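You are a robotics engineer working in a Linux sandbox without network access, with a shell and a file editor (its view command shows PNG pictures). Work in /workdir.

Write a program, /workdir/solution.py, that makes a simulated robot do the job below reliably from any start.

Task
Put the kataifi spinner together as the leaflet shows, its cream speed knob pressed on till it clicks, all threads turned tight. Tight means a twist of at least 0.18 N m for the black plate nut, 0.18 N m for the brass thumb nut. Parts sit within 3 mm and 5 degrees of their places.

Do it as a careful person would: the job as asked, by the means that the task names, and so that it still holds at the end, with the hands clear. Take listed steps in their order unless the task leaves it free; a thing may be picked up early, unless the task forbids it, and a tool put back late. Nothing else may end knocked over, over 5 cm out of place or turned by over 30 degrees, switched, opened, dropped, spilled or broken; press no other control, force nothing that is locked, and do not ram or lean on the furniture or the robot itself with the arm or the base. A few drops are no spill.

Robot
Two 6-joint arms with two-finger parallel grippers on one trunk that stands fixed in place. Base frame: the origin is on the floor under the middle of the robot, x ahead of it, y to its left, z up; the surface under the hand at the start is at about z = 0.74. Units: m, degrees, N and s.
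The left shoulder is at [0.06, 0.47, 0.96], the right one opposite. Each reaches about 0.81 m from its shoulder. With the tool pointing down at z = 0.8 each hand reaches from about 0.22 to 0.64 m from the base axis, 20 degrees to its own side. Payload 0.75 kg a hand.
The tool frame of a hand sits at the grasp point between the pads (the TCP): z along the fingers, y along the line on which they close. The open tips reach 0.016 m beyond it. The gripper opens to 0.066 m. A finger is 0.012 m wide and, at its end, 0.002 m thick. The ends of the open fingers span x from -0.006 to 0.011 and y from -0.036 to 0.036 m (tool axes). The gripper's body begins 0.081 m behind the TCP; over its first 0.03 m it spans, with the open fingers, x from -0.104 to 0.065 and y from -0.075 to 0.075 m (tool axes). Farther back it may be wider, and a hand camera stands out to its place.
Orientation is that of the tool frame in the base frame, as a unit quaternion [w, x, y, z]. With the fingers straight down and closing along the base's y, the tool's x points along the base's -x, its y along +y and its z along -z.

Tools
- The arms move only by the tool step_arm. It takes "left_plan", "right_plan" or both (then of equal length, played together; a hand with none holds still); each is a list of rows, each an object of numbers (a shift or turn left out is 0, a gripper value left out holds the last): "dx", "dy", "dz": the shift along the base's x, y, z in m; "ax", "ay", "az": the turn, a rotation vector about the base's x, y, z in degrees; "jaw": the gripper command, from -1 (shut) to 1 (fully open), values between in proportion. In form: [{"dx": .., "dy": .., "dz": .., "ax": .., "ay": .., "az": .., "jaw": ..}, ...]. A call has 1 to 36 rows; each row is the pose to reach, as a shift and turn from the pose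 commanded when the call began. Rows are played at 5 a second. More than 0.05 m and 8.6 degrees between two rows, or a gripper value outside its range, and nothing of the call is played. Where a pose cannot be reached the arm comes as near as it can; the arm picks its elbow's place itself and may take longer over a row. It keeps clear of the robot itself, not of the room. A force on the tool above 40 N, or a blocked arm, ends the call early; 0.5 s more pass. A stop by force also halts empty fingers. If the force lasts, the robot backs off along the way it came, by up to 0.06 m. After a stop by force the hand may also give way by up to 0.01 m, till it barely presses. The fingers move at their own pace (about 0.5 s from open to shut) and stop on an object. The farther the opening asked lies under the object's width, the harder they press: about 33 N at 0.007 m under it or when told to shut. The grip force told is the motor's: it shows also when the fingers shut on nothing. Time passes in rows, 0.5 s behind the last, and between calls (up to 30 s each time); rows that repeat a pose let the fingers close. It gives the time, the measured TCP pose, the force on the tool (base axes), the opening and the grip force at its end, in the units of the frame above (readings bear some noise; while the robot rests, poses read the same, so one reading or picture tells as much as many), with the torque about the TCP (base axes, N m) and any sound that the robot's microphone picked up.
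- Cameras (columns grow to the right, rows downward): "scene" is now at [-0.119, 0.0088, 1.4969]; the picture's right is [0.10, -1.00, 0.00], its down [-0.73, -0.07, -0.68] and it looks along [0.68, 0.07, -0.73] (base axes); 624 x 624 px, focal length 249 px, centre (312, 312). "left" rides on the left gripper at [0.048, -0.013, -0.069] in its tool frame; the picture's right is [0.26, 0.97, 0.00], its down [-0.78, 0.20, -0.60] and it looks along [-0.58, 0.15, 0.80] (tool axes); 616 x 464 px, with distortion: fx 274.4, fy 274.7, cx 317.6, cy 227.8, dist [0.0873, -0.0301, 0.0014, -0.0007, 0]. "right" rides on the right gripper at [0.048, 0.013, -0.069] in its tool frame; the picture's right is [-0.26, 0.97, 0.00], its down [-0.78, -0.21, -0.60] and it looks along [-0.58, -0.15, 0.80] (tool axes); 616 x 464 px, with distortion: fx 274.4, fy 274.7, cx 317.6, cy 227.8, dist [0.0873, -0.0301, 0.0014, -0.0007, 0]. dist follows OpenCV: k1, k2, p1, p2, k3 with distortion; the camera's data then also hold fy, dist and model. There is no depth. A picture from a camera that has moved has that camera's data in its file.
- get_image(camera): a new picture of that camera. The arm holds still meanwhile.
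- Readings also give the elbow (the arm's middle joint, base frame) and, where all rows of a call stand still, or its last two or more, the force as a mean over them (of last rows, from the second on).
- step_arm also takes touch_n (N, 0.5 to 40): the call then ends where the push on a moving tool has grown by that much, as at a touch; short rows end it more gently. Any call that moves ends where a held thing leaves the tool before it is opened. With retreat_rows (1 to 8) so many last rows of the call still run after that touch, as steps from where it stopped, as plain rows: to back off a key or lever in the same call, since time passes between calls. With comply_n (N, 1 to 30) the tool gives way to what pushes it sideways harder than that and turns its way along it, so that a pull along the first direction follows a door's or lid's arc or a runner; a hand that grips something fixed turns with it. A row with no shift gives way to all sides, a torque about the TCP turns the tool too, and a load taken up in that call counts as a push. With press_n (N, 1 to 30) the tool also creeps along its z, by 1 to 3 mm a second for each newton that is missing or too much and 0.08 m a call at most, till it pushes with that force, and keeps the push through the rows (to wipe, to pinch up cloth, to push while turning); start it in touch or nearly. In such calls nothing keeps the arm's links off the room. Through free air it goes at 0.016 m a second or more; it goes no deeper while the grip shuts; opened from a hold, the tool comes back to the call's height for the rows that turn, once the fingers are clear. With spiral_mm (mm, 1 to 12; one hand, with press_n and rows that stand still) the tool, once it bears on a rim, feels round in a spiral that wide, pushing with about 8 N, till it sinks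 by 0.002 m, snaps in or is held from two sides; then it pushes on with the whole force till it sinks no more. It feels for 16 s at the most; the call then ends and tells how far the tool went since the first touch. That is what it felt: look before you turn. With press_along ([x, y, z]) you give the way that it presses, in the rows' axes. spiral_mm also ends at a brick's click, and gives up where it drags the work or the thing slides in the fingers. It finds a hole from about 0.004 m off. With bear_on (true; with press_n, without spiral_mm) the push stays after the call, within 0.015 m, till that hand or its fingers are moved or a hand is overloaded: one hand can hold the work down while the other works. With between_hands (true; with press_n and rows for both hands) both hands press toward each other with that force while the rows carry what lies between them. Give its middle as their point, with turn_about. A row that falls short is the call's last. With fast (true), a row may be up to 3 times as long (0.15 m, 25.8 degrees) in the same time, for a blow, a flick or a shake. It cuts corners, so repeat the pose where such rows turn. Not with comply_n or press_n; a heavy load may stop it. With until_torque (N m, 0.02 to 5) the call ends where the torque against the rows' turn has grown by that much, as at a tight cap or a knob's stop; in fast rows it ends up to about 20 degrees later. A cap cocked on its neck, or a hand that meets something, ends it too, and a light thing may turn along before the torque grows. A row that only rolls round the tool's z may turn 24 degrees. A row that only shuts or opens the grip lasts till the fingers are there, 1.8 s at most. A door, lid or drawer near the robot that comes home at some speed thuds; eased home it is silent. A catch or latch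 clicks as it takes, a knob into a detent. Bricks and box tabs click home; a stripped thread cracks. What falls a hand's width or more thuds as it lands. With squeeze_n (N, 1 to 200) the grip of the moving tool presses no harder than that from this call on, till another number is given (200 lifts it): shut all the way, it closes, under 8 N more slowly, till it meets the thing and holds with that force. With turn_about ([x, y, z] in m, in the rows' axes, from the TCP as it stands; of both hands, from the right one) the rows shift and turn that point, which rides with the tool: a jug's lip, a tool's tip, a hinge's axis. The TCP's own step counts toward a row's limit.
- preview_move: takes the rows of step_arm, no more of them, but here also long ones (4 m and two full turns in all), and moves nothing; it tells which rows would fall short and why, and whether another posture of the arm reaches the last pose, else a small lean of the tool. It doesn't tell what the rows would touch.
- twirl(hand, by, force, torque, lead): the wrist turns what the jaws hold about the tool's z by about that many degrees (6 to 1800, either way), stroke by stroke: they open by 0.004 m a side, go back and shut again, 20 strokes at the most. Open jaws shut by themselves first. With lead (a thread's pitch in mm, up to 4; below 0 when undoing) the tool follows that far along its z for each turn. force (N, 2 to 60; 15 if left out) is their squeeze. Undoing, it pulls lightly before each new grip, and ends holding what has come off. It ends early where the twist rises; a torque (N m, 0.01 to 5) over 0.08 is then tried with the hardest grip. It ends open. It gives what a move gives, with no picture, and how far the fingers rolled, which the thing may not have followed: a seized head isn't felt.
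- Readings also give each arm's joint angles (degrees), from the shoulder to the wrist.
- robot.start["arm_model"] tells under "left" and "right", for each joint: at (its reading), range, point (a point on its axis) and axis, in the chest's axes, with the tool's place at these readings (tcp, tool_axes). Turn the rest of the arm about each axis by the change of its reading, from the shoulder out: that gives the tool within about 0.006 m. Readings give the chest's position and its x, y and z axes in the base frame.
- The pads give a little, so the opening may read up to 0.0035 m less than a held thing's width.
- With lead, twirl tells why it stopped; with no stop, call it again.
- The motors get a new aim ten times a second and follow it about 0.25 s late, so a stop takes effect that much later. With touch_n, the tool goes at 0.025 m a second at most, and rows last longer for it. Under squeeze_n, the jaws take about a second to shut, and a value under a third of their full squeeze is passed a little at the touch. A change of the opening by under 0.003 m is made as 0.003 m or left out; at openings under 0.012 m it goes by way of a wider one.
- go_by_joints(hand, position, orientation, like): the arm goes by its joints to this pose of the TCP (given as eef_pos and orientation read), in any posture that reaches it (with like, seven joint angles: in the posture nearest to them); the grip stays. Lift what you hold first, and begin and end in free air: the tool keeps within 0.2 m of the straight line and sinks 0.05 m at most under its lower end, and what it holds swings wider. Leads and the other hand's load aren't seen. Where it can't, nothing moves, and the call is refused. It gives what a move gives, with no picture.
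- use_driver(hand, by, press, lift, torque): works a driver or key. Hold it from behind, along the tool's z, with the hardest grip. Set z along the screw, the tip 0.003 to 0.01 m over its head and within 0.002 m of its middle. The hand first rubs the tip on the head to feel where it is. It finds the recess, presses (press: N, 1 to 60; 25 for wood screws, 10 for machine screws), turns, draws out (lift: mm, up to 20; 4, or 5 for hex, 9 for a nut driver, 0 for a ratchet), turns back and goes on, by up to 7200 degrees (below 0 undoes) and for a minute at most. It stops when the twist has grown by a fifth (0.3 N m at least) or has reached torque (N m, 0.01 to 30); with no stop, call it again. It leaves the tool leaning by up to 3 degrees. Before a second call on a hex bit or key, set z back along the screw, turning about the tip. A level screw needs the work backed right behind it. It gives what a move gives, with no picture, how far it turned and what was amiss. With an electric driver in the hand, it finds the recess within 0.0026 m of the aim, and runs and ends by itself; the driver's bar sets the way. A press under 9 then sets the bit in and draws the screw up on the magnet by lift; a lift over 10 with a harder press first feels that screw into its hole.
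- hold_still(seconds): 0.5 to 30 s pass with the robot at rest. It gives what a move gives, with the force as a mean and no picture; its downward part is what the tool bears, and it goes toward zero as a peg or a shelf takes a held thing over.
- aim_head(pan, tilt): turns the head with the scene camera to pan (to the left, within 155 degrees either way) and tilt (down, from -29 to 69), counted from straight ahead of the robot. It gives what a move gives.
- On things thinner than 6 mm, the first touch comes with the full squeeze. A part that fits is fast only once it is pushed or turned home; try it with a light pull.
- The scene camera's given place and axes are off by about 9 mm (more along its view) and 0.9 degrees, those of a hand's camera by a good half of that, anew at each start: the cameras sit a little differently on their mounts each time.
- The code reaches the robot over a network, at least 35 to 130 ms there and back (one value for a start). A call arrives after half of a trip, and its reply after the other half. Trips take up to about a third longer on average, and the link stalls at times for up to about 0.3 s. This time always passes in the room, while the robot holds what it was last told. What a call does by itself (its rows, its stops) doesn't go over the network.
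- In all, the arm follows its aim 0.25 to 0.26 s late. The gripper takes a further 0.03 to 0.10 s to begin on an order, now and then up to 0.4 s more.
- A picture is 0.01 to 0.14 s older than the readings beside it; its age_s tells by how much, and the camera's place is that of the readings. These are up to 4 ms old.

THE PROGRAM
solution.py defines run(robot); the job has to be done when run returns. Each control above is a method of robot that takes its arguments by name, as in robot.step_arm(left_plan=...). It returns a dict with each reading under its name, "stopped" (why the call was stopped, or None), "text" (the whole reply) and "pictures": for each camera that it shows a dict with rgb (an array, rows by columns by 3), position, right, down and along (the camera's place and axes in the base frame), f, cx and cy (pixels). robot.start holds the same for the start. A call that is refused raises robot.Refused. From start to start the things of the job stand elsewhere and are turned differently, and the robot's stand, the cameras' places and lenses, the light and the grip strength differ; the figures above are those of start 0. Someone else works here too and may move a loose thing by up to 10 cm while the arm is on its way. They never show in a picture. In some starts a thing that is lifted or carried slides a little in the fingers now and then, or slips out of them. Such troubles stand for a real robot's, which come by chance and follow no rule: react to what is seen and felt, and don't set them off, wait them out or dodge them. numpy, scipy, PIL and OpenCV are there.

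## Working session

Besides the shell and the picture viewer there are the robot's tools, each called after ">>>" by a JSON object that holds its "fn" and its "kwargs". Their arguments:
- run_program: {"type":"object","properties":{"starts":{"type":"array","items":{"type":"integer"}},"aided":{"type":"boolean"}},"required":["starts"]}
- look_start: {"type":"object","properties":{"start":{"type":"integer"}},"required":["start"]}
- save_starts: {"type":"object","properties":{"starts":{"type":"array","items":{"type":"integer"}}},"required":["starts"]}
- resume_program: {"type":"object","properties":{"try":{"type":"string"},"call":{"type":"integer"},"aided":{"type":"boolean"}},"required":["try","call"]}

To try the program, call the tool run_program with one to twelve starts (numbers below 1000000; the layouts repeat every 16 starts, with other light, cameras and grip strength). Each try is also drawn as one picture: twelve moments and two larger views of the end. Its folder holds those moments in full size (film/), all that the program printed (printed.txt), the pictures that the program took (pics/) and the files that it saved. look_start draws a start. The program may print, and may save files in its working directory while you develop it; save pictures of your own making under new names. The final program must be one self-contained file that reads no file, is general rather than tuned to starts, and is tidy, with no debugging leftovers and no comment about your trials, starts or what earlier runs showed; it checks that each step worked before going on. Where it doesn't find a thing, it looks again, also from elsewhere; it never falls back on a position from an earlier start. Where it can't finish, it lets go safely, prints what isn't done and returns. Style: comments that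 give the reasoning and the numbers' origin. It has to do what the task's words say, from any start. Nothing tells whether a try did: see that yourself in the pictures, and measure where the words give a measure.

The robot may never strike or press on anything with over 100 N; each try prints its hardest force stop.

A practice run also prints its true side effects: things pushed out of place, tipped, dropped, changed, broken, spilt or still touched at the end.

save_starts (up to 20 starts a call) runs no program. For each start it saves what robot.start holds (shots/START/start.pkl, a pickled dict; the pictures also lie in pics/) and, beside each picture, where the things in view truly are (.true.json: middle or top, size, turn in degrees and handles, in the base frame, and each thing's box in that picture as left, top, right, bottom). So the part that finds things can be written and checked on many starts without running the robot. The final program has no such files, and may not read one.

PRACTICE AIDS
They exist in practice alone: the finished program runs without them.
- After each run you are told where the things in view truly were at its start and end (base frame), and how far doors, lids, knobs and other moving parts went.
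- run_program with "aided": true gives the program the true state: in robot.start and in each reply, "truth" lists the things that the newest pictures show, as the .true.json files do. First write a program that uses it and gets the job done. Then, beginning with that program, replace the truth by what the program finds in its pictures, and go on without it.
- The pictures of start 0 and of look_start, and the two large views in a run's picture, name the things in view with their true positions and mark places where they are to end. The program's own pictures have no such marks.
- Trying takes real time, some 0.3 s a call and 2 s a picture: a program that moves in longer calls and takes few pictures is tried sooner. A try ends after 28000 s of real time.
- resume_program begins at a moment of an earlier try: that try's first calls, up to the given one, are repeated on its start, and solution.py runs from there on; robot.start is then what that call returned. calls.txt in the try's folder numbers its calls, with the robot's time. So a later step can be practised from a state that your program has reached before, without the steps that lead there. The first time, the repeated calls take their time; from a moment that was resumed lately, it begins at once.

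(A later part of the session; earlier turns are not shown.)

>>> {"fn": "run_program", "kwargs": {"starts": [64,65,66,67,68,69,70,71,72,73,74,75], "aided": true}}

```text
start 64: the program ran to its end; ended at 2044 s after 1244 calls; force stops 0; side effects: none; picture: runs/027_start64/film.png
truly, at the start (base frame, m): spinner base middle [0.529, 0.078, 0.815], turned -91.0 degrees; black drive hub middle [0.455, 0.285, 0.747], turned -165.0 degrees; copper hot plate middle [0.605, 0.478, 0.751], turned -58.0 degrees; spacer sleeve middle [0.371, 0.412, 0.771], turned 9.0 degrees; spacer sleeve middle [0.315, 0.268, 0.771], turned -144.0 degrees; brass nozzle middle [0.378, 0.272, 0.745], turned -7.0 degrees; brass nozzle middle [0.292, 0.445, 0.746], turned -168.0 degrees; brass nozzle middle [0.38, 0.174, 0.746], turned -171.0 degrees; brass nozzle middle [0.403, 0.348, 0.746], turned -87.0 degrees; brass nozzle middle [0.381, 0.112, 0.746], turned 23.0 degrees; brass nozzle middle [0.287, 0.08, 0.746], turned -125.0 degrees; nozzle bar middle [0.476, -0.137, 0.745], turned -4.0 degrees; white batter hopper middle [0.496, -0.22, 0.768], turned 2.0 degrees; hopper lid middle [0.49, -0.295, 0.754], turned 0.0 degrees; black plate nut middle [0.388, 0.524, 0.749], turned -156.0 degrees; brass thumb nut middle [0.412, -0.373, 0.752], turned -113.0 degrees
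truly, at the end (base frame, m): spinner base middle [0.529, 0.078, 0.815], turned -91.0 degrees; copper hot plate middle [0.53, 0.077, 0.815], turned -91.0 degrees; spacer sleeve middle [0.527, -0.062, 0.821], turned -127.0 degrees; spacer sleeve middle [0.532, 0.217, 0.821], turned -76.0 degrees; nozzle bar middle [0.53, 0.077, 0.857], turned 89.0 degrees; white batter hopper middle [0.53, 0.078, 0.89], turned 89.0 degrees; hopper lid middle [0.529, 0.078, 0.926], turned 89.0 degrees; black plate nut middle [0.529, 0.078, 0.835], turned -108.0 degrees; brass thumb nut middle [0.526, -0.062, 0.888], turned -8.0 degrees; brass thumb nut middle [0.532, 0.218, 0.888], turned -159.0 degrees; cream speed knob middle [0.455, -0.046, 0.802], turned 13.0 degrees; baklava middle [0.432, -0.53, 0.759], turned -86.0 degrees; oblong sweet dish middle [0.47, -0.53, 0.745], turned -90.0 degrees; honey cookie middle [0.508, -0.53, 0.759], turned -93.0 degrees
Done: the spinner is put together.
cpu 108 pictures 167

start 65: the program ran to its end; ended at 2145 s after 1280 calls; force stops 0; side effects: none; picture: runs/027_start65/film.png
truly, at the start (base frame, m): spinner base middle [0.511, 0.095, 0.815], turned -88.0 degrees; black drive hub middle [0.469, 0.396, 0.747], turned 49.0 degrees; copper hot plate middle [0.652, 0.469, 0.751], turned -19.0 degrees; spacer sleeve middle [0.462, 0.568, 0.771], turned 96.0 degrees; spacer sleeve middle [0.396, 0.382, 0.771], turned 42.0 degrees; brass nozzle middle [0.353, 0.224, 0.745], turned 75.0 degrees; brass nozzle middle [0.318, 0.364, 0.746], turned 18.0 degrees; brass nozzle middle [0.285, -0.06, 0.746], turned 70.0 degrees; brass nozzle middle [0.378, -0.016, 0.746], turned -38.0 degrees; brass nozzle middle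 [0.38, 0.302, 0.745], turned -39.0 degrees; brass nozzle middle [0.305, 0.286, 0.746], turned 67.0 degrees; nozzle bar middle [0.444, -0.134, 0.745], turned -2.0 degrees; white batter hopper middle [0.576, -0.213, 0.768], turned -1.0 degrees; hopper lid middle [0.539, -0.348, 0.754], turned -175.0 degrees; black plate nut middle [0.337, 0.434, 0.749], turned 152.0 degrees; brass thumb nut middle [0.336, -0.204, 0.752], turned -68.0 degrees
truly, at the end (base frame, m): spinner base middle [0.511, 0.095, 0.815], turned -88.0 degrees; copper hot plate middle [0.51, 0.095, 0.815], turned -89.0 degrees; spacer sleeve middle [0.515, -0.045, 0.821], turned 108.0 degrees; spacer sleeve middle [0.506, 0.235, 0.821], turned 61.0 degrees; nozzle bar middle [0.511, 0.094, 0.857], turned 92.0 degrees; white batter hopper middle [0.51, 0.096, 0.89], turned 92.0 degrees; hopper lid middle [0.51, 0.096, 0.926], turned -88.0 degrees; black plate nut middle [0.511, 0.095, 0.835], turned -164.0 degrees; brass thumb nut middle [0.506, 0.235, 0.888], turned -135.0 degrees; brass thumb nut middle [0.515, -0.045, 0.888], turned 66.0 degrees; cream speed knob middle [0.443, -0.033, 0.802], turned -124.0 degrees; baklava middle [0.432, -0.53, 0.759], turned -86.0 degrees; oblong sweet dish middle [0.47, -0.53, 0.745], turned -90.0 degrees; honey cookie middle [0.508, -0.53, 0.759], turned -93.0 degrees
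Done: the spinner is put together.
cpu 110 pictures 168

start 66: the program ran to its end; ended at 2358 s after 1321 calls; force stops 0; side effects: none; picture: runs/027_start66/film.png
truly, at the start (base frame, m): spinner base middle [0.505, 0.1, 0.815], turned -90.0 degrees; black drive hub middle [0.349, 0.382, 0.747], turned 36.0 degrees; copper hot plate middle [0.576, 0.459, 0.751], turned -83.0 degrees; spacer sleeve middle [0.359, 0.543, 0.771], turned 164.0 degrees; spacer sleeve middle [0.394, 0.457, 0.771], turned -107.0 degrees; brass nozzle middle [0.363, 0.293, 0.745], turned 146.0 degrees; brass nozzle middle [0.437, 0.31, 0.746], turned -106.0 degrees; brass nozzle middle [0.318, -0.225, 0.746], turned 127.0 degrees; brass nozzle middle [0.324, -0.04, 0.746], turned 127.0 degrees; brass nozzle middle [0.293, 0.166, 0.745], turned 1.0 degrees; brass nozzle middle [0.275, 0.05, 0.745], turned -98.0 degrees; nozzle bar middle [0.49, -0.121, 0.745], turned 2.0 degrees; white batter hopper middle [0.54, -0.204, 0.768], turned 0.0 degrees; hopper lid middle [0.522, -0.289, 0.754], turned -4.0 degrees; black plate nut middle [0.378, 0.604, 0.749], turned -128.0 degrees; brass thumb nut middle [0.329, -0.399, 0.752], turned 102.0 degrees
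truly, at the end (base frame, m): spinner base middle [0.505, 0.1, 0.815], turned -90.0 degrees; copper hot plate middle [0.506, 0.099, 0.815], turned -90.0 degrees; spacer sleeve middle [0.505, 0.24, 0.821], turned 12.0 degrees; spacer sleeve middle [0.506, -0.041, 0.821], turned -74.0 degrees; nozzle bar middle [0.506, 0.1, 0.857], turned 90.0 degrees; white batter hopper middle [0.506, 0.1, 0.89], turned 90.0 degrees; hopper lid middle [0.505, 0.1, 0.926], turned 90.0 degrees; black plate nut middle [0.505, 0.1, 0.835], turned -114.0 degrees; brass thumb nut middle [0.505, 0.24, 0.888], turned -57.0 degrees; brass thumb nut middle [0.506, -0.04, 0.888], turned -172.0 degrees; cream speed knob middle [0.434, -0.026, 0.802], turned -113.0 degrees; baklava middle [0.432, -0.53, 0.759], turned -86.0 degrees; oblong sweet dish middle [0.47, -0.53, 0.745], turned -90.0 degrees; honey cookie middle [0.508, -0.53, 0.759], turned -93.0 degrees
Done: the spinner is put together.
cpu 121 pictures 181

start 67: the program ran to its end; ended at 2569 s after 1517 calls; force stops 0; side effects: none; picture: runs/027_start67/film.png
truly, at the start (base frame, m): spinner base middle [0.527, -0.105, 0.815], turned -87.0 degrees; black drive hub middle [0.323, 0.102, 0.747], turned -71.0 degrees; copper hot plate middle [0.531, 0.204, 0.751], turned -86.0 degrees; spacer sleeve middle [0.345, 0.333, 0.771], turned 178.0 degrees; spacer sleeve middle [0.304, 0.355, 0.771], turned -99.0 degrees; brass nozzle middle [0.351, 0.239, 0.745], turned -3.0 degrees; brass nozzle middle [0.3, -0.04, 0.746], turned 6.0 degrees; brass nozzle middle [0.301, 0.044, 0.746], turned 126.0 degrees; brass nozzle middle [0.286, -0.141, 0.745], turned -95.0 degrees; brass nozzle middle [0.298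, -0.331, 0.745], turned -71.0 degrees; brass nozzle middle [0.311, -0.244, 0.746], turned -73.0 degrees; nozzle bar middle [0.495, -0.325, 0.745], turned 0.0 degrees; white batter hopper middle [0.613, -0.391, 0.768], turned 1.0 degrees; hopper lid middle [0.631, -0.563, 0.754], turned -37.0 degrees; black plate nut middle [0.299, 0.174, 0.749], turned 100.0 degrees; brass thumb nut middle [0.349, -0.61, 0.752], turned -86.0 degrees
truly, at the end (base frame, m): spinner base middle [0.527, -0.106, 0.815], turned -87.0 degrees; copper hot plate middle [0.527, -0.105, 0.815], turned -89.0 degrees; spacer sleeve middle [0.534, -0.245, 0.821], turned 17.0 degrees; spacer sleeve middle [0.521, 0.034, 0.821], turned -49.0 degrees; nozzle bar middle [0.528, -0.106, 0.857], turned 93.0 degrees; white batter hopper middle [0.527, -0.105, 0.89], turned 93.0 degrees; hopper lid middle [0.527, -0.105, 0.926], turned 93.0 degrees; black plate nut middle [0.527, -0.106, 0.835], turned 80.0 degrees; brass thumb nut middle [0.533, -0.246, 0.888], turned 53.0 degrees; brass thumb nut middle [0.52, 0.034, 0.888], turned -108.0 degrees; cream speed knob middle [0.461, -0.234, 0.802], turned 100.0 degrees; baklava middle [0.432, -0.73, 0.759], turned -86.0 degrees; baked kataifi shrimp middle [0.478, 0.708, 0.758], turned -94.0 degrees; oblong sweet dish middle [0.47, -0.73, 0.745], turned -90.0 degrees; honey cookie middle [0.508, -0.73, 0.759], turned -93.0 degrees; baked kataifi shrimp middle [0.534, 0.708, 0.758], turned -87.0 degrees
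Done: the spinner is put together.
cpu 147 pictures 237

start 68: the program ran to its end; ended at 2334 s after 1371 calls; force stops 0; side effects: none; picture: runs/027_start68/film.png
truly, at the start (base frame, m): spinner base middle [0.524, 0.031, 0.815], turned -96.0 degrees; black drive hub middle [0.306, 0.181, 0.747], turned 140.0 degrees; copper hot plate middle [0.569, 0.379, 0.751], turned -71.0 degrees; spacer sleeve middle [0.366, 0.197, 0.771], turned 53.0 degrees; spacer sleeve middle [0.323, 0.497, 0.771], turned -111.0 degrees; brass nozzle middle [0.379, 0.063, 0.745], turned -155.0 degrees; brass nozzle middle [0.281, 0.021, 0.745], turned 141.0 degrees; brass nozzle middle [0.289, -0.282, 0.746], turned -98.0 degrees; brass nozzle middle [0.286, -0.079, 0.746], turned -108.0 degrees; brass nozzle middle [0.32, 0.265, 0.746], turned -48.0 degrees; brass nozzle middle [0.377, -0.103, 0.746], turned 6.0 degrees; nozzle bar middle [0.495, -0.225, 0.745], turned 0.0 degrees; white batter hopper middle [0.563, -0.318, 0.768], turned -1.0 degrees; hopper lid middle [0.478, -0.42, 0.754], turned 13.0 degrees; black plate nut middle [0.397, 0.39, 0.749], turned -123.0 degrees; brass thumb nut middle [0.34, -0.383, 0.752], turned 89.0 degrees
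truly, at the end (base frame, m): spinner base middle [0.524, 0.031, 0.815], turned -96.0 degrees; copper hot plate middle [0.524, 0.031, 0.815], turned 172.0 degrees; spacer sleeve middle [0.54, 0.17, 0.821], turned 175.0 degrees; spacer sleeve middle [0.509, -0.108, 0.821], turned -49.0 degrees; nozzle bar middle [0.524, 0.031, 0.857], turned 84.0 degrees; white batter hopper middle [0.524, 0.032, 0.89], turned 84.0 degrees; hopper lid middle [0.524, 0.031, 0.926], turned 84.0 degrees; black plate nut middle [0.524, 0.031, 0.835], turned -67.0 degrees; brass thumb nut middle [0.508, -0.108, 0.888], turned -171.0 degrees; brass thumb nut middle [0.539, 0.17, 0.888], turned -52.0 degrees; cream speed knob middle [0.438, -0.085, 0.802], turned -54.0 degrees; baklava middle [0.432, -0.63, 0.759], turned -86.0 degrees; oblong sweet dish middle [0.47, -0.63, 0.745], turned -90.0 degrees; honey cookie middle [0.508, -0.63, 0.759], turned -93.0 degrees; baked kataifi shrimp middle [0.478, 0.808, 0.758], turned -94.0 degrees
Done: the spinner is put together.
cpu 118 pictures 198

start 69: the program ran to its end; ended at 2373 s after 1334 calls; force stops 0; side effects: none; picture: runs/027_start69/film.png
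truly, at the start (base frame, m): spinner base middle [0.48, -0.021, 0.815], turned 86.0 degrees; black drive hub middle [0.296, 0.182, 0.747], turned -111.0 degrees; copper hot plate middle [0.553, 0.318, 0.751], turned 56.0 degrees; spacer sleeve middle [0.304, 0.363, 0.771], turned -85.0 degrees; spacer sleeve middle [0.374, 0.309, 0.771], turned -141.0 degrees; brass nozzle middle [0.335, -0.126, 0.745], turned -165.0 degrees; brass nozzle middle [0.318, -0.175, 0.746], turned 86.0 degrees; brass nozzle middle [0.259, 0.113, 0.746], turned 131.0 degrees; brass nozzle middle [0.364, -0.009, 0.745], turned 175.0 degrees; brass nozzle middle [0.334, 0.025, 0.745], turned 133.0 degrees; brass nozzle middle [0.249, -0.002, 0.746], turned 176.0 degrees; nozzle bar middle [0.445, -0.275, 0.745], turned 0.0 degrees; white batter hopper middle [0.464, -0.34, 0.768], turned 2.0 degrees; hopper lid middle [0.48, -0.479, 0.754], turned 171.0 degrees; black plate nut middle [0.262, 0.293, 0.749], turned -60.0 degrees; brass thumb nut middle [0.315, -0.437, 0.752], turned -124.0 degrees
truly, at the end (base frame, m): spinner base middle [0.48, -0.021, 0.815], turned 86.0 degrees; copper hot plate middle [0.48, -0.021, 0.815], turned -2.0 degrees; spacer sleeve middle [0.471, -0.161, 0.821], turned -59.0 degrees; spacer sleeve middle [0.489, 0.119, 0.821], turned -21.0 degrees; nozzle bar middle [0.48, -0.021, 0.857], turned 86.0 degrees; white batter hopper middle [0.479, -0.021, 0.89], turned -94.0 degrees; hopper lid middle [0.479, -0.021, 0.926], turned 86.0 degrees; black plate nut middle [0.48, -0.021, 0.835], turned -50.0 degrees; brass thumb nut middle [0.471, -0.16, 0.888], turned -99.0 degrees; brass thumb nut middle [0.488, 0.119, 0.888], turned 38.0 degrees; cream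 speed knob middle [0.559, 0.1, 0.802], turned -24.0 degrees; baklava middle [0.382, -0.68, 0.759], turned -86.0 degrees; oblong sweet dish middle [0.42, -0.68, 0.745], turned -90.0 degrees; honey cookie middle [0.458, -0.68, 0.759], turned -93.0 degrees; baked kataifi shrimp middle [0.428, 0.758, 0.758], turned -94.0 degrees; baked kataifi shrimp middle [0.484, 0.758, 0.758], turned -87.0 degrees
Done: the spinner is put together.
cpu 185 pictures 188

start 70: the program ran to its end; ended at 2280 s after 1336 calls; force stops 0; side effects: none; picture: runs/027_start70/film.png
truly, at the start (base frame, m): spinner base middle [0.52, -0.14, 0.815], turned -94.0 degrees; black drive hub middle [0.568, 0.075, 0.747], turned 114.0 degrees; copper hot plate middle [0.602, 0.24, 0.751], turned -91.0 degrees; spacer sleeve middle [0.451, 0.219, 0.771], turned 132.0 degrees; spacer sleeve middle [0.452, 0.083, 0.771], turned -32.0 degrees; brass nozzle middle [0.389, 0.175, 0.745], turned -159.0 degrees; brass nozzle middle [0.447, 0.151, 0.746], turned -26.0 degrees; brass nozzle middle [0.282, -0.092, 0.746], turned 50.0 degrees; brass nozzle middle [0.37, -0.212, 0.745], turned 171.0 degrees; brass nozzle middle [0.306, -0.311, 0.745], turned -163.0 degrees; brass nozzle middle [0.329, 0.026, 0.746], turned -99.0 degrees; nozzle bar middle [0.495, -0.375, 0.745], turned 0.0 degrees; white batter hopper middle [0.506, -0.454, 0.768], turned -2.0 degrees; hopper lid middle [0.556, -0.603, 0.754], turned -44.0 degrees; black plate nut middle [0.388, 0.272, 0.749], turned -33.0 degrees; brass thumb nut middle [0.352, -0.579, 0.752], turned 9.0 degrees
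truly, at the end (base frame, m): spinner base middle [0.52, -0.14, 0.815], turned -94.0 degrees; copper hot plate middle [0.521, -0.14, 0.815], turned -94.0 degrees; spacer sleeve middle [0.531, -0.001, 0.821], turned -157.0 degrees; spacer sleeve middle [0.51, -0.279, 0.821], turned -2.0 degrees; nozzle bar middle [0.521, -0.14, 0.857], turned 86.0 degrees; white batter hopper middle [0.52, -0.141, 0.89], turned 86.0 degrees; hopper lid middle [0.52, -0.141, 0.926], turned 85.0 degrees; brass thumb nut middle [0.51, -0.28, 0.888], turned -143.0 degrees; brass thumb nut middle [0.531, -0.001, 0.888], turned -72.0 degrees; cream speed knob middle [0.439, -0.26, 0.802], turned 159.0 degrees; baked kataifi shrimp middle [0.478, 0.658, 0.758], turned -94.0 degrees; baked kataifi shrimp middle [0.534, 0.658, 0.758], turned -87.0 degrees; baked kataifi shrimp middle [0.476, 0.754, 0.758], turned -85.0 degrees; baklava middle [0.432, -0.78, 0.759], turned -86.0 degrees; aluminium oven tray middle [0.535, 0.705, 0.746], turned -90.0 degrees; baked kataifi shrimp middle [0.536, 0.754, 0.758], turned -96.0 degrees
Done: the spinner is put together.
cpu 144 pictures 181

start 71: the program ran to its end; ended at 2503 s after 1428 calls; force stops 0; side effects: none; picture: runs/027_start71/film.png
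truly, at the start (base frame, m): spinner base middle [0.51, -0.124, 0.815], turned -90.0 degrees; black drive hub middle [0.372, 0.126, 0.747], turned -56.0 degrees; copper hot plate middle [0.566, 0.262, 0.751], turned -70.0 degrees; spacer sleeve middle [0.374, 0.312, 0.771], turned -118.0 degrees; spacer sleeve middle [0.378, 0.402, 0.771], turned -127.0 degrees; brass nozzle middle [0.393, 0.045, 0.746], turned 129.0 degrees; brass nozzle middle [0.295, 0.155, 0.746], turned 83.0 degrees; brass nozzle middle [0.293, 0.084, 0.746], turned -123.0 degrees; brass nozzle middle [0.374, -0.187, 0.746], turned 174.0 degrees; brass nozzle middle [0.284, -0.021, 0.745], turned 104.0 degrees; brass nozzle middle [0.32, -0.403, 0.746], turned 116.0 degrees; nozzle bar middle [0.495, -0.325, 0.745], turned 0.0 degrees; white batter hopper middle [0.519, -0.392, 0.768], turned 1.0 degrees; hopper lid middle [0.564, -0.551, 0.754], turned 83.0 degrees; black plate nut middle [0.337, 0.217, 0.749], turned -100.0 degrees; brass thumb nut middle [0.479, -0.478, 0.752], turned -36.0 degrees
truly, at the end (base frame, m): spinner base middle [0.51, -0.124, 0.815], turned -90.0 degrees; copper hot plate middle [0.51, -0.124, 0.815], turned 6.0 degrees; spacer sleeve middle [0.51, 0.016, 0.821], turned -47.0 degrees; spacer sleeve middle [0.51, -0.263, 0.821], turned 51.0 degrees; brass nozzle middle [0.511, -0.064, 0.852], turned 144.0 degrees; nozzle bar middle [0.51, -0.124, 0.857], turned 90.0 degrees; white batter hopper middle [0.51, -0.125, 0.89], turned 90.0 degrees; hopper lid middle [0.51, -0.124, 0.926], turned -90.0 degrees; black plate nut middle [0.51, -0.124, 0.835], turned 146.0 degrees; brass thumb nut middle [0.51, -0.264, 0.888], turned 152.0 degrees; brass thumb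 nut middle [0.509, 0.016, 0.888], turned 128.0 degrees; cream speed knob middle [0.438, -0.249, 0.802], turned 121.0 degrees; baklava middle [0.432, -0.73, 0.759], turned -86.0 degrees; baked kataifi shrimp middle [0.478, 0.708, 0.758], turned -94.0 degrees; oblong sweet dish middle [0.47, -0.73, 0.745], turned -90.0 degrees; honey cookie middle [0.508, -0.73, 0.759], turned -93.0 degrees
Done: the spinner is put together.
cpu 241 pictures 197

start 72: the program ran to its end; ended at 2633 s after 1476 calls; force stops 0; side effects: none; picture: runs/027_start72/film.png
truly, at the start (base frame, m): spinner base middle [0.507, 0.074, 0.815], turned -89.0 degrees; black drive hub middle [0.435, 0.38, 0.747], turned -68.0 degrees; copper hot plate middle [0.637, 0.47, 0.751], turned -168.0 degrees; spacer sleeve middle [0.437, 0.516, 0.771], turned 5.0 degrees; spacer sleeve middle [0.348, 0.501, 0.771], turned 66.0 degrees; brass nozzle middle [0.285, 0.464, 0.746], turned 78.0 degrees; brass nozzle middle [0.352, 0.212, 0.746], turned 56.0 degrees; brass nozzle middle [0.454, 0.278, 0.746], turned -74.0 degrees; brass nozzle middle [0.644, 0.275, 0.745], turned 91.0 degrees; brass nozzle middle [0.294, 0.281, 0.745], turned 115.0 degrees; nozzle bar middle [0.495, -0.125, 0.745], turned 0.0 degrees; white batter hopper middle [0.515, -0.207, 0.768], turned -5.0 degrees; hopper lid middle [0.523, -0.296, 0.754], turned -1.0 degrees; black plate nut middle [0.303, 0.345, 0.749], turned 109.0 degrees; brass thumb nut middle [0.301, -0.162, 0.752], turned 150.0 degrees; brass thumb nut middle [0.591, -0.382, 0.752], turned -132.0 degrees
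truly, at the end (base frame, m): spinner base middle [0.506, 0.074, 0.815], turned -89.0 degrees; copper hot plate middle [0.507, 0.074, 0.815], turned -179.0 degrees; spacer sleeve middle [0.508, -0.065, 0.821], turned -107.0 degrees; spacer sleeve middle [0.503, 0.214, 0.821], turned 67.0 degrees; nozzle bar middle [0.507, 0.075, 0.857], turned 91.0 degrees; white batter hopper middle [0.507, 0.075, 0.89], turned -89.0 degrees; hopper lid middle [0.506, 0.076, 0.926], turned 91.0 degrees; brass thumb nut middle [0.509, -0.066, 0.888], turned -134.0 degrees; brass thumb nut middle [0.503, 0.214, 0.888], turned 178.0 degrees; cream speed knob middle [0.436, -0.052, 0.802], turned 165.0 degrees; baklava middle [0.432, -0.53, 0.759], turned -86.0 degrees; oblong sweet dish middle [0.47, -0.53, 0.745], turned -90.0 degrees; honey cookie middle [0.508, -0.53, 0.759], turned -93.0 degrees
Done: the spinner is put together.
cpu 175 pictures 213

start 73: the program ran to its end; ended at 2786 s after 1681 calls; force stops 0; side effects: none; picture: runs/027_start73/film.png
truly, at the start (base frame, m): spinner base middle [0.529, 0.081, 0.815], turned -88.0 degrees; black drive hub middle [0.611, 0.306, 0.747], turned -32.0 degrees; copper hot plate middle [0.546, 0.478, 0.751], turned 84.0 degrees; spacer sleeve middle [0.34, 0.471, 0.771], turned -111.0 degrees; spacer sleeve middle [0.528, 0.276, 0.771], turned -23.0 degrees; brass nozzle middle [0.345, 0.539, 0.745], turned 86.0 degrees; brass nozzle middle [0.292, 0.308, 0.746], turned -163.0 degrees; brass nozzle middle [0.355, 0.279, 0.746], turned 45.0 degrees; brass nozzle middle [0.378, 0.081, 0.745], turned -163.0 degrees; brass nozzle middle [0.27, 0.168, 0.745], turned -66.0 degrees; brass nozzle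 middle [0.441, 0.328, 0.746], turned -52.0 degrees; nozzle bar middle [0.473, -0.132, 0.745], turned -2.0 degrees; white batter hopper middle [0.51, -0.201, 0.768], turned 1.0 degrees; hopper lid middle [0.391, -0.36, 0.754], turned 138.0 degrees; black plate nut middle [0.385, 0.411, 0.749], turned -117.0 degrees; brass thumb nut middle [0.314, -0.22, 0.752], turned -173.0 degrees
truly, at the end (base frame, m): spinner base middle [0.528, 0.081, 0.815], turned -88.0 degrees; copper hot plate middle [0.529, 0.081, 0.815], turned 92.0 degrees; spacer sleeve middle [0.534, -0.059, 0.821], turned -81.0 degrees; spacer sleeve middle [0.523, 0.22, 0.821], turned -75.0 degrees; nozzle bar middle [0.529, 0.08, 0.857], turned -88.0 degrees; white batter hopper middle [0.529, 0.082, 0.89], turned 92.0 degrees; hopper lid middle [0.529, 0.081, 0.926], turned 93.0 degrees; black plate nut middle [0.528, 0.081, 0.835], turned 103.0 degrees; brass thumb nut middle [0.534, -0.059, 0.888], turned -86.0 degrees; brass thumb nut middle [0.523, 0.221, 0.888], turned -17.0 degrees; cream speed knob middle [0.461, -0.047, 0.802], turned -81.0 degrees; baklava middle [0.432, -0.53, 0.759], turned -86.0 degrees; oblong sweet dish middle [0.47, -0.53, 0.745], turned -90.0 degrees; honey cookie middle [0.508, -0.53, 0.759], turned -93.0 degrees
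Done: the spinner is put together.
cpu 173 pictures 287

start 74: the program ran to its end; ended at 2552 s after 1457 calls; force stops 0; side effects: none; picture: runs/027_start74/film.png
truly, at the start (base frame, m): spinner base middle [0.517, 0.005, 0.815], turned -88.0 degrees; black drive hub middle [0.329, 0.188, 0.747], turned -94.0 degrees; copper hot plate middle [0.571, 0.349, 0.751], turned -173.0 degrees; spacer sleeve middle [0.317, 0.433, 0.771], turned -178.0 degrees; spacer sleeve middle [0.38, 0.251, 0.771], turned -109.0 degrees; brass nozzle middle [0.383, 0.192, 0.746], turned 180.0 degrees; brass nozzle middle [0.364, 0.379, 0.746], turned -21.0 degrees; brass nozzle middle [0.339, -0.16, 0.746], turned 52.0 degrees; brass nozzle middle [0.292, 0.123, 0.745], turned 121.0 degrees; brass nozzle middle [0.373, -0.022, 0.745], turned -14.0 degrees; brass nozzle middle [0.288, -0.084, 0.746], turned -171.0 degrees; nozzle bar middle [0.495, -0.225, 0.745], turned 0.0 degrees; white batter hopper middle [0.594, -0.303, 0.768], turned 2.0 degrees; hopper lid middle [0.526, -0.45, 0.754], turned -50.0 degrees; black plate nut middle [0.327, 0.282, 0.749], turned -71.0 degrees; brass thumb nut middle [0.386, -0.323, 0.752], turned -55.0 degrees
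truly, at the end (base frame, m): spinner base middle [0.517, 0.005, 0.815], turned -88.0 degrees; copper hot plate middle [0.517, 0.005, 0.815], turned 179.0 degrees; spacer sleeve middle [0.513, 0.145, 0.821], turned -105.0 degrees; spacer sleeve middle [0.522, -0.134, 0.821], turned 12.0 degrees; brass nozzle middle [0.517, 0.04, 0.852], turned 46.0 degrees; nozzle bar middle [0.518, 0.005, 0.857], turned 92.0 degrees; white batter hopper middle [0.518, 0.005, 0.89], turned 92.0 degrees; hopper lid middle [0.518, 0.006, 0.926], turned -88.0 degrees; brass thumb nut middle [0.512, 0.145, 0.888], turned -171.0 degrees; brass thumb nut middle [0.522, -0.134, 0.888], turned 43.0 degrees; cream speed knob middle [0.449, -0.122, 0.802], turned 28.0 degrees; baklava middle [0.432, -0.63, 0.759], turned -86.0 degrees; oblong sweet dish middle [0.47, -0.63, 0.745], turned -90.0 degrees; honey cookie middle [0.508, -0.63, 0.759], turned -93.0 degrees; baked kataifi shrimp middle [0.478, 0.808, 0.758], turned -94.0 degrees
Done: the spinner is put together.
cpu 122 pictures 212

start 75: the program ran to its end; ended at 4254 s after 2083 calls; force stops 0; side effects: ks rack is still touched; picture: runs/027_start75/film.png
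truly, at the start (base frame, m): spinner base middle [0.528, -0.111, 0.815], turned -92.0 degrees; black drive hub middle [0.337, 0.098, 0.747], turned -133.0 degrees; copper hot plate middle [0.588, 0.275, 0.751], turned -131.0 degrees; spacer sleeve middle [0.3, 0.375, 0.771], turned 117.0 degrees; spacer sleeve middle [0.351, 0.202, 0.771], turned -161.0 degrees; brass nozzle middle [0.374, -0.09, 0.746], turned 176.0 degrees; brass nozzle middle [0.282, -0.307, 0.746], turned -34.0 degrees; brass nozzle middle [0.289, -0.169, 0.746], turned 162.0 degrees; brass nozzle middle [0.342, 0.04, 0.745], turned -87.0 degrees; brass nozzle middle [0.379, -0.142, 0.746], turned -4.0 degrees; brass nozzle middle [0.293, -0.359, 0.746], turned 78.0 degrees; nozzle bar middle [0.495, -0.325, 0.745], turned 0.0 degrees; white batter hopper middle [0.51, -0.42, 0.768], turned -1.0 degrees; hopper lid middle [0.489, -0.495, 0.754], turned -2.0 degrees; black plate nut middle [0.395, 0.255, 0.749], turned 88.0 degrees; brass thumb nut middle [0.518, -0.563, 0.752], turned 143.0 degrees
truly, at the end (base frame, m): spinner base middle [0.528, -0.111, 0.815], turned -92.0 degrees; copper hot plate middle [0.529, -0.111, 0.815], turned -92.0 degrees; spacer sleeve middle [0.39, -0.102, 0.75], turned -175.0 degrees; spacer sleeve middle [0.532, 0.029, 0.821], turned -64.0 degrees; brass nozzle middle [0.594, -0.611, 0.745], turned -63.0 degrees; brass nozzle middle [0.313, -0.692, 0.746], turned 73.0 degrees; brass nozzle middle [0.293, -0.359, 0.746], turned 78.0 degrees; nozzle bar middle [0.491, -0.332, 0.745], turned 173.0 degrees; white batter hopper middle [0.51, -0.42, 0.768], turned -1.0 degrees; hopper lid middle [0.489, -0.495, 0.754], turned -2.0 degrees; black plate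 nut middle [0.528, -0.111, 0.835], turned 176.0 degrees; brass thumb nut middle [0.518, -0.563, 0.752], turned 143.0 degrees; brass thumb nut middle [0.299, -0.503, 0.752], turned 9.0 degrees; cream speed knob middle [0.354, -0.593, 0.75], turned -18.0 degrees; nozzle holder middle [0.334, -0.093, 0.759], turned -90.0 degrees; baklava middle [0.432, -0.73, 0.759], turned -86.0 degrees
Not done: sleeve, bar, nozzle, hopper, thumb nut, lid, knob (getting nowhere with the sleeve).
cpu 3037 pictures 369
```

```bash
cd /workdir; cp -r src /tmp/src_027; grep -h -c TROUBLE runs/027_*/dbg.txt; grep TROUBLE runs/027_start{64,65,66,67,68,69,70,71,72,73,74}/dbg.txt | cut -c10-170; echo; grep -n -v "^ *[0-9.]* *\(      \|   base\)" runs/027_start75/dbg.txt | sed -n '1,400p' | grep -n "sleeve" | head -5; wc runs/027_start75/dbg.txt; sed -n 1,5p runs/027_start75/dbg.txt
```

```text
0
0
1
2
3
2
0
1
1
7
2
10
start66/dbg.txt:TROUBLE the nozzle does not go into its place 
start67/dbg.txt:TROUBLE cannot take the nozzle to its place 
start67/dbg.txt:TROUBLE cannot take the nozzle to its place 
start68/dbg.txt:TROUBLE stopped in row 8 (left hand): the held thing left the tool; the commanded pose is now the measured one 
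start68/dbg.txt:TROUBLE the nozzle did not come between the fingers 
start68/dbg.txt:TROUBLE cannot take the nozzle to its place 
start69/dbg.txt:TROUBLE the bar had not gone home 
start69/dbg.txt:TROUBLE the nozzle lay too near the base 
start71/dbg.txt:TROUBLE the bar lay too near the base 
start72/dbg.txt:TROUBLE the bar lay too near the base 
start73/dbg.txt:TROUBLE the hopper is not where it was 
start73/dbg.txt:TROUBLE stopped in row 36 (right hand): the held thing left the tool; the commanded pose is now the measured one 
start73/dbg.txt:TROUBLE cannot take the nozzle to its place 
start73/dbg.txt:TROUBLE cannot take the nozzle to its place 
start73/dbg.txt:TROUBLE cannot take the nozzle to its place 
start73/dbg.txt:TROUBLE the hopper is not where it was 
start73/dbg.txt:TROUBLE stopped in row 9 (right hand): the held thing left the tool; the commanded pose is now the measured one 
start74/dbg.txt:TROUBLE the plate is not where it was 
start74/dbg.txt:TROUBLE the thumb nut does not go into its place 

79:116:choose sleeve 0.7 ('left', 'sleeve', 'direct')
81:118:pick sleeve left 0.7 lean 30 cam low [-30.  35.  98. -28.  66. 136.] 38
86:124:== over sleeve call 444 t 819.9 view 72
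90:132:== after sleeve call 452 t 854.4 view 73
91:134:   SEAT sleeve 73 0.93 43 [ 0.2 -0.5  0.4  0.1  0.8  0. ] TRUE(-140,-1,50.0) tilt 0 yaw 28 base [0.528, -0.111],-92.0
  720  7989 41504 runs/027_start75/dbg.txt
choose hub 2.5 ('right', 'hub', 'direct')
   confirm 29 (0.58, 36, array([ 0.4, -1.1, -0.7, -0. , -0. , -0.1]))
   confirm 29 (0.81, 50, array([-0. , -0. , -0.8,  0. , -0. , -0.1]))
pick hub right 2.5 lean 25 cam low [64. 55. 63.  2. 37. -4.] 60
   confirm 30 (0.45, 33, array([-1. , -0.3, -0.3,  0. , -0. ,  0.1]))
```

View /workdir/runs/027_start75/film.png

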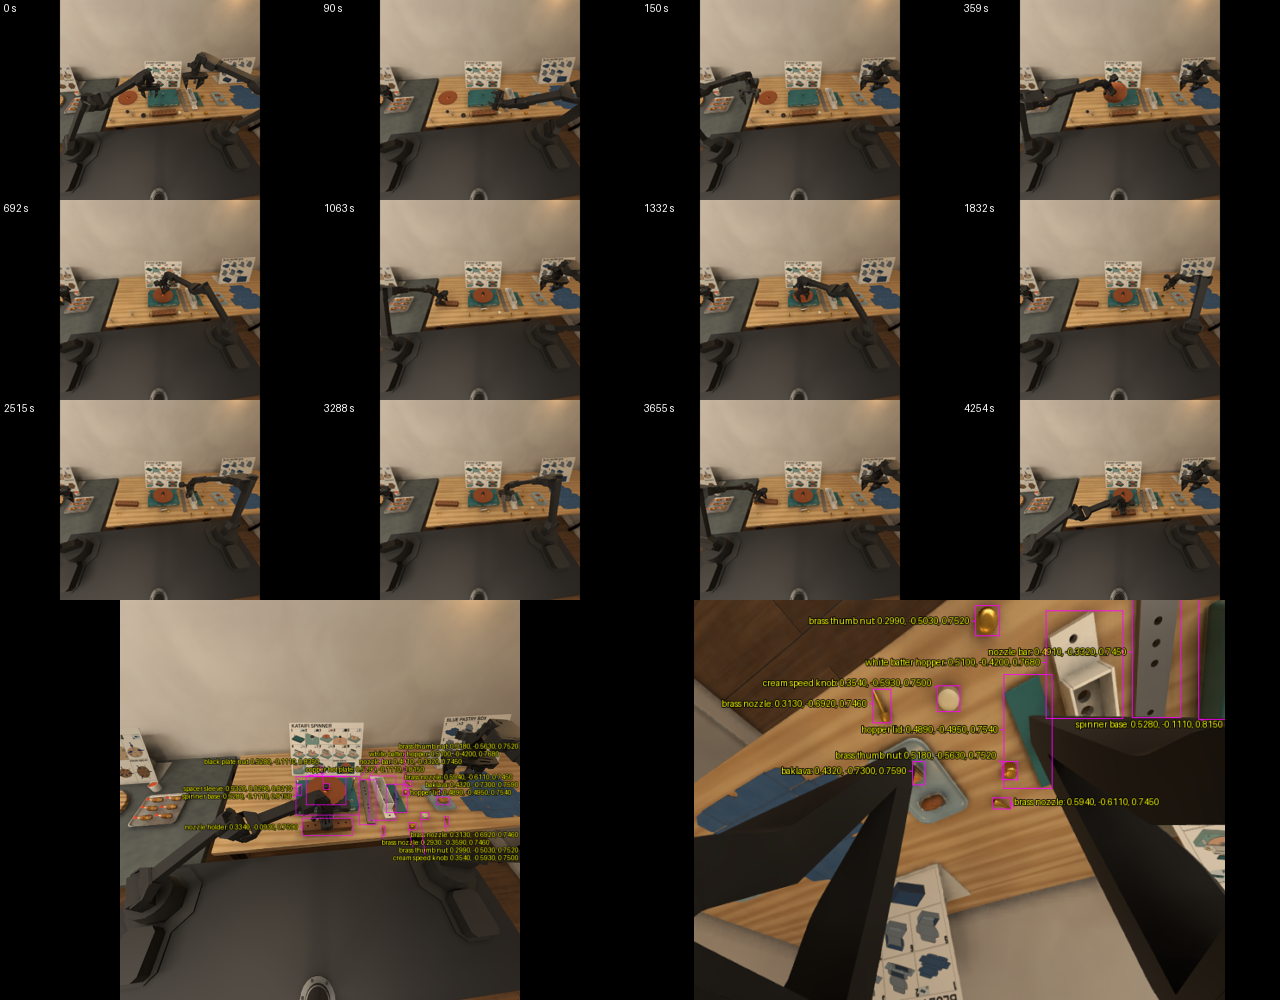

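```bash
cd /workdir; sed -n '134,720p' runs/027_start75/dbg.txt | grep -v "^      \|^   base\|^   confirm\|^   closed\|^   in hand\|== over\|== trouble" | cut -c1-170 | head -130
```

```text
   SEAT sleeve 73 0.93 43 [ 0.2 -0.5  0.4  0.1  0.8  0. ] TRUE(-140,-1,50.0) tilt 0 yaw 28 base [0.528, -0.111],-92.0
== after sleeve call 456 t 858.1 view 74
choose sleeve 5.0 ('left', 'sleeve', 'aside')
pick sleeve left 0.0 lean 15 cam low [-12.  12. 136. -20.  41. 134.] 38
== after sleeve call 484 t 891.4 view 79
choose sleeve 0.0 ('right', 'sleeve', 'direct')
pick sleeve right 0.0 lean 10 cam low [ 62.  40.  74. -11.  65.  87.] 38
   >> 503 917.1 step_arm stopped in row 6 (right hand): the held thing left the tool; the commanded pose is now the measured one
TROUBLE stopped in row 6 (right hand): the held thing left the tool; the commanded pose is now the measured one 
   SLIPPED sleeve 0.0 [ 0.38 -0.07  0.88]
search ['sleeve'] [ 0.25 -0.21] [0.52 0.07] 8
   EXAMINE sleeve [96, 97] (0.42, 27, 'tilt', 90, array([  -1.88, -138.66,   11.41])) TRUE(-2,-137,-21.0) tilt 90 yaw -86 base [0.528, -0.111],-92.0
== after sleeve call 553 t 965.5 view 98
choose sleeve 105 ('left', 'rack', 'aside')
pick rack left 1.3 lean 25 cam low [-61.  57.  56. -17.  46.  39.] 64
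== after sleeve call 586 t 1067.9 view 103
choose sleeve inf None
shove sleeve right 0.008 [  51.   40.   90.  -18.   43. -114.] 0.4 [  2.  -20.5  29.8]
   LOST sleeve [ 0.39 -0.11  0.75]
TROUBLE the sleeve lay too near the base 
search ['sleeve'] [ 0.25 -0.25] [0.53 0.03] 8
   EXAMINE sleeve [109, 110] (0.9, 71, 'tilt', 90, array([  -3.91, -139.33,   10.8 ])) TRUE(-3,-139,-21.0) tilt 90 yaw -85 base [0.528, -0.111],-92.0
== after sleeve call 625 t 1151.0 view 111
choose sleeve 105 ('right', 'nozzle', 'aside')
pick nozzle right 0.7 lean 17 cam high [ 56.  39.  94.  -5.  63. -12.] 30
== after sleeve call 654 t 1217.2 view 116
choose sleeve inf None
shove sleeve right 0.007 [ 55.  48.  74. -24.  64.  69.] 0.4 [-0.2 24.9 32.9]
   LOST sleeve [ 0.39 -0.11  0.75]
TROUBLE the sleeve lay too near the base 
search ['sleeve'] [ 0.25 -0.25] [0.53 0.03] 8
   EXAMINE sleeve [122, 123] (0.9, 72, 'tilt', 90, array([  -4.01, -142.4 ,    9.88])) TRUE(-3,-142,-21.0) tilt 90 yaw -83 base [0.528, -0.111],-92.0
== after sleeve call 691 t 1299.0 view 124
choose sleeve inf None
shove sleeve right 0.007 [  56.   48.   75.  -24.   64. -110.] 0.3 [  1.3 -20.3  28.4]
   LOST sleeve [ 0.38 -0.11  0.75]
TROUBLE the sleeve lay too near the base 
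search ['sleeve'] [ 0.25 -0.25] [0.52 0.03] 8
search ['sleeve'] [ 0.25 -0.7 ] [0.73 0.46] 4
   EXAMINE sleeve [144, 145] (0.93, 52, 'tilt', 90, array([  -5.35, -146.53,   10.56])) TRUE(-4,-146,-21.0) tilt 90 yaw -83 base [0.528, -0.111],-92.0
== after sleeve call 767 t 1427.9 view 146
choose sleeve 5.4 ('left', 'sleeve', 'direct')
TROUBLE no grip for the sleeve 
choose sleeve 105 ('right', 'knob', 'aside')
   farther 0.0 0 [-14.  -0.   0.   0.   0.   0.]
   LOST knob [ 0.31 -0.25  0.75]
TROUBLE the knob is not where it was 
search ['knob'] [ 0.25 -0.39] [ 0.45 -0.11] 8
   EXAMINE knob [153, 154] (0.95, 62, 'tilt', 0, array([  83.53, -137.69,    8.85])) T?
== after sleeve call 796 t 1494.8 view 155
choose sleeve 105 ('left', 'nozzle', 'aside')
pick nozzle left 1.3 lean 3 cam low [-58.  47.  76.  -3.  59. 124.] 30
== after sleeve call 828 t 1577.8 view 160
choose sleeve 105 ('right', 'knob', 'aside')
   bore knob 479 473
pick knob right 0.2 lean 15 cam low [ 47.  32. 106. -24.  39.  91.] 47
== after sleeve call 861 t 1656.7 view 165
choose sleeve inf None
shove sleeve right 0.007 [  47.   37.   97.   -3.   32. -128.] 0.4 [ 1.7 21.9 33.4]
   LOST sleeve [ 0.38 -0.1   0.75]
TROUBLE the sleeve lay too near the base 
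search ['sleeve'] [ 0.25 -0.24] [0.52 0.04] 8
   EXAMINE sleeve [171, 172] (0.9, 72, 'tilt', 90, array([  -5.24, -147.3 ,   10.55])) TRUE(-4,-147,-21.0) tilt 90 yaw -83 base [0.528, -0.111],-92.0
== after sleeve call 897 t 1735.5 view 173
choose sleeve 105 ('right', 'nozzle', 'aside')
pick nozzle right 3.2 lean 15 cam low [ 25.  14. 146.  44.  19. -71.] 30
== after sleeve call 925 t 1801.3 view 178
choose sleeve inf None
shove sleeve right 0.007 [  48.   36.   97.   -3.   32. -128.] 0.8 [ 1.7 20.4 33.4]
   LOST sleeve [ 0.38 -0.1   0.75]
TROUBLE the sleeve lay too near the base 
search ['sleeve'] [ 0.25 -0.24] [0.52 0.04] 8
   EXAMINE sleeve [184, 185] (0.89, 49, 'tilt', 90, array([  -4.81, -148.83,   10.25])) TRUE(-5,-148,-21.0) tilt 90 yaw -83 base [0.528, -0.111],-92.0
== after sleeve call 965 t 1880.4 view 186
choose sleeve 13.0 ('left', 'sleeve', 'aside')
   recheck [186] nozzle 0.24489795918367346 49
   LOST nozzle [ 0.37 -0.14  0.75]
TROUBLE something near the sleeve has been moved 
search ['nozzle'] [ 0.25 -0.28] [ 0.51 -0.  ] 8
   EXAMINE nozzle [201, 202] (0.75, 64, 'tilt', 82, array([  32.23, -164.54,    6.82])) TRUE(34,-165,-18.0) tilt 82 yaw -113 base [0.528, -0.111],-92.0
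== after sleeve call 1022 t 1967.0 view 203
choose sleeve 105 ('right', 'bar', 'aside')
pick bar right 3.4 lean 10 cam high [  20.   33.  104.   -7.   33. -154.] 56
== after sleeve call 1052 t 2037.6 view 208
choose sleeve 105 ('right', 'bar', 'aside')
pick bar right 3.9 lean 10 cam high [  20.   33.  105.   -9.   34. -144.] 48
== after sleeve call 1084 t 2121.9 view 213
choose sleeve 105 ('right', 'bar', 'aside')
pick bar right 3.2 lean 5 cam high [ 18.  34. 101.   3.  49.  24.] 48
== after sleeve call 1113 t 2179.6 view 218
choose sleeve 105 ('right', 'bar', 'aside')
pick bar right 4.7 lean 15 cam low [ 22.  29. 113. -18.  26.  46.] 48
== after sleeve call 1142 t 2236.6 view 223
choose sleeve 105 ('right', 'bar', 'aside')
pick bar right 4.2 lean 10 cam high [  20.   32.  105.   -9.   33. -145.] 48
== after sleeve call 1171 t 2298.0 view 228
choose sleeve 105 ('right', 'bar', 'aside')
pick bar right 4.3 lean 10 cam high [  20.   32.  106.   -9.   33. -145.] 48
== after sleeve call 1200 t 2354.3 view 233
choose sleeve 105 ('right', 'bar', 'aside')
pick bar right 4.5 lean 10 cam high [  20.   32.  106.   -9.   33. -146.] 48
== after sleeve call 1229 t 2411.7 view 238
choose sleeve 105 ('right', 'bar', 'aside')
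pick bar right 4.5 lean 10 cam low [ 20.  33. 104.  -8.  34.  33.] 48
== after sleeve call 1259 t 2473.0 view 243
choose sleeve 105 ('right', 'bar', 'aside')
pick bar right 4.5 lean 10 cam high [  20.   32.  106.   -9.   33. -146.] 48
== after sleeve call 1289 t 2538.8 view 248
choose sleeve 105 ('right', 'bar', 'aside')
pick bar right 4.4 lean 10 cam high [  20.   32.  105.   -9.   33. -146.] 48
== after sleeve call 1318 t 2596.9 view 253
choose sleeve 105 ('right', 'bar', 'aside')
pick bar right 4.2 lean 10 cam high [  20.   32.  106.   -9.   33. -146.] 48
== after sleeve call 1347 t 2657.2 view 258
choose sleeve 105 ('right', 'bar', 'aside')
pick bar right 4.4 lean 10 cam high [  20.   32.  106.   -9.   33. -146.] 48
== after sleeve call 1376 t 2716.8 view 263
choose sleeve 105 ('right', 'bar', 'aside')
pick bar right 4.1 lean 10 cam high [  20.   33.  105.   -9.   33. -146.] 48
== after sleeve call 1410 t 2780.9 view 268
choose sleeve 105 ('right', 'bar', 'aside')
pick bar right 4.1 lean 10 cam high [  20.   32.  106.   -9.   33. -146.] 48
== after sleeve call 1439 t 2839.2 view 273
choose sleeve 105 ('right', 'bar', 'aside')
pick bar right 4.2 lean 10 cam low [ 20.  33. 104.  -8.  34.  33.] 48
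== after sleeve call 1468 t 2900.7 view 278
choose sleeve 105 ('right', 'bar', 'aside')
pick bar right 3.3 lean 15 cam low [ 24.  25. 122. -22.  22.  51.] 56
== after sleeve call 1497 t 2960.0 view 283
choose sleeve 105 ('right', 'bar', 'aside')
```

```bash
cd /workdir; tail -32 runs/027_start75/dbg.txt | grep -v "^      " | cut -c1-190; tail -12 runs/027_start75/calls.txt | cut -c1-200; for s in 66 67 68 73 74; do echo == $s; grep -B9 "TROUBLE.*\(cannot take\|does not go\|did not come\)" runs/027_start$s/dbg.txt | grep -v "^   base\|^   confirm\|==" | cut -c1-150; done
```

```text
   in hand 357 0.66 53 [ 1.2  0.1 -2.4 -0.2 -4.7 -0. ]
   in hand 358 0.64 51 [ 0.  -0.  -0.   0.  -0.3 -0. ]
   in hand 359 0.74 59 [ 0.5  0.1  2.4 -0.2 -0.1  0.1]
== over rack call 2014 t 4098.8 view 360
   in hand 360 0.73 59 [-1.  -0.3 -0.5 -0.3 -0.3  0. ]
choose rack 2.0 ('left', 'rack', 'direct')
   confirm 361 (0.98, 120, array([ 0.1, -0.2,  0.2, -0. , -0. ,  0. ]))
pick rack left 2.0 lean 25 cam low [-15.  37.  96. -34.  49. 106.] 64
   confirm 362 (0.74, 64, array([-0.3,  0.1,  0.6, -0. ,  0.1,  0. ]))
   closed 0.0476 24.7 [ 0.6 -1.1  0.   0.2  0.1  0. ]
   in hand 363 0.79 71 [-0.2 -0.  -0.5 -0.2  0.   0. ]
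   in hand 364 0.74 67 [ 0.1 -0.2 -0.2 -0.1  0.1 -0. ]
== over rack call 2052 t 4192.2 view 365
   in hand 365 0.73 64 [-0.   0.2 -0.4 -0.  -4.1 -0.1]
   in hand 366 0.73 64 [-0.   0.1  0.   0.  -0.2  0. ]
== over rack call 2070 t 4218.2 view 367
   in hand 367 0.72 62 [ 0.  -0.  -1.  -0.  -4.4 -0.1]
   in hand 368 0.71 57 [ 1.6  0.1 -1.4  0.  -4.8 -0. ]
   >> 2083 4254.0 step_arm left hand out of reach, approached as far as the arm can: row 2 (row 2: joint 2 at its end (1 is at the shoulder); short by 0.01 m and 0.0 degrees)
== end call 2083 t 4254.0 view 369
cpu 3037 pictures 369
2072 4220.5 s get_image
2073 4222.2 s go_by_joints
2074 4228.8 s step_arm
2075 4229.9 s step_arm
2076 4230.7 s go_by_joints
2077 4230.8 s get_image
2078 4239.6 s step_arm
2079 4247.4 s step_arm
2080 4250.8 s step_arm
2081 4251.8 s step_arm
2082 4253.0 s step_arm
2083 4254.0 s step_arm
== 66
   in hand 79 0.94 32 [ 0.   0.   0.   0.1  0.2 -0.2]
      at [-0.5  0.2 31.8  0.   0.3 -0.1] [0.8, -0.5, 4.0]
      at [-1.5 -1.7  0.1 -0.4  0.9  0.1] [-2.7, 1.8, 6.8]
   in hand 80 0.62 5 [-25.2   0.  -44.1  -0.  -91.5  -0. ]
      at [-40.2  -1.5  47.4  -0.3  92.4  -0.1] [-2.7, 1.8, 6.8]
   in hand 81 0.85 29 [  0.6  -0.3 -51.4   0.3  91.6  -0.1]
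TROUBLE the nozzle does not go into its place 
== 67
   in hand 156 0.92 33 [ 0.  -0.1  0.5  0.4  0.1 -0.4]
   in hand 157 0.64 23 [-0.2 -0.   0.  -0.   0.1  0. ]
      at [-0.3 -1.7 30.4 -0.5  0.   0.1] [-1.3, 0.0, 3.6]
      at [-1.   1.   2.1 -0.1  0.5  0.2] [-3.6, -2.6, 4.6]
   in hand 158 0.32 10 [-60.2   0.  -15.5  -0.  102.   -0. ]
      at [  45.4    1.4   50.7    0.2 -101.5    0.5] [-3.6, -2.6, 4.6]
TROUBLE cannot take the nozzle to its place 
   in hand 159 0.33 10 [ 0.1 -0.   0.1 -0.   0.3 -0. ]
TROUBLE cannot take the nozzle to its place 
== 68
   SEAT nozzle 100 1.0 23 [ 0.3 -0.   0.4  1.   0.5 -0. ] TRUE(36,1,88.0) tilt 0 yaw -175 base [0.524, 0.031],-96.0
choose nozzle 2.7 ('right', 'nozzle', 'direct')
pick nozzle right 4.1 lean 38 cam high [ 33.  39. 104.  62.  40.  74.] 22
   closed 0.0 24.5 [ 0.7 -0.2 -0.9 -0.  -0.1  0.1]
   LOST nozzle [ 0.38 -0.1   0.75]
TROUBLE the nozzle did not come between the fingers 
--
   in hand 126 0.61 23 [-0.2  0.1  0.3 -0.  -0.1  0. ]
   BASE MOVED
      at [-0.1 -0.2 31.6  0.1 -0.  -0.1] [1.0, -0.3, 3.4]
      at [-1.2 -1.   0.7 -0.2  0.5  0. ] [-0.2, 0.6, 6.4]
   in hand 127 0.33 8 [-59.7  -0.   -9.2   0.  100.1  -0. ]
      at [ 44.1  -0.1  48.5   0.6 -99.5   0.8] [-0.2, 0.6, 6.4]
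TROUBLE cannot take the nozzle to its place 
== 73
   in hand 128 0.88 30 [ 0.   0.  -0.1  0.   0.  -0.1]
   BASE MOVED
      at [ 0.8  0.1 32.1  0.2 -0.3  0.2] [0.6, 0.2, 3.0]
      at [-0.9 -1.1  1.3  0.   0.7  0.3] [-6.6, 2.6, 6.5]
   in hand 129 0.3 7 [-49.4  -0.1   2.    0.   90.2  -0. ]
      at [ 43.4  -0.6  41.4   0.4 -89.5   0.7] [-6.6, 2.6, 6.5]
TROUBLE cannot take the nozzle to its place 
--
   in hand 170 0.89 32 [ 0.3  0.1  0.4  0.1  0.3 -0.2]
   in hand 171 0.64 23 [-0.1  0.  -0.1  0.   0.2 -0. ]
      at [ 0.7 -1.3 30.3 -0.4 -0.2  0.1] [2.4, -1.1, 3.4]
      at [-1.5 -1.7  0.6 -0.6  0.4  0.2] [1.6, -0.4, 7.1]
   in hand 172 0.31 11 [-59.5   0.1 -12.3   0.  100.1   0.2]
      at [ 46.3  -1.5  48.9  -0.6 -99.7   0.3] [1.6, -0.4, 7.1]
TROUBLE cannot take the nozzle to its place 
   in hand 173 0.42 8 [-1.1  0.2  0.5  0.1  3.7  0.1]
TROUBLE cannot take the nozzle to its place 
== 74
      at [-0.9 -0.3 15.2 -0.2  0.4  0. ] [5.3, -4.0, 7.9]
      at [-1.1 -0.7 15.2 -0.4  0.5 -0.1] [-8.0, 5.8, 5.0]
   >> 1171 1974.1 step_arm the left tool went since the first touch: [0.0006, -0.0004, 0.0]
      at [-2.2 -1.4 15.  -1.   1.5  1.3] [14.1, -8.2, 7.7]
   in hand 181 0.88 15 [-0.1 -0.   0.1  0.  -0.  -0. ]
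      at [-2.3 -1.3 15.  -1.   1.6  1.3] [14.1, -8.2, 7.7]
TROUBLE the thumb nut does not go into its place 
```

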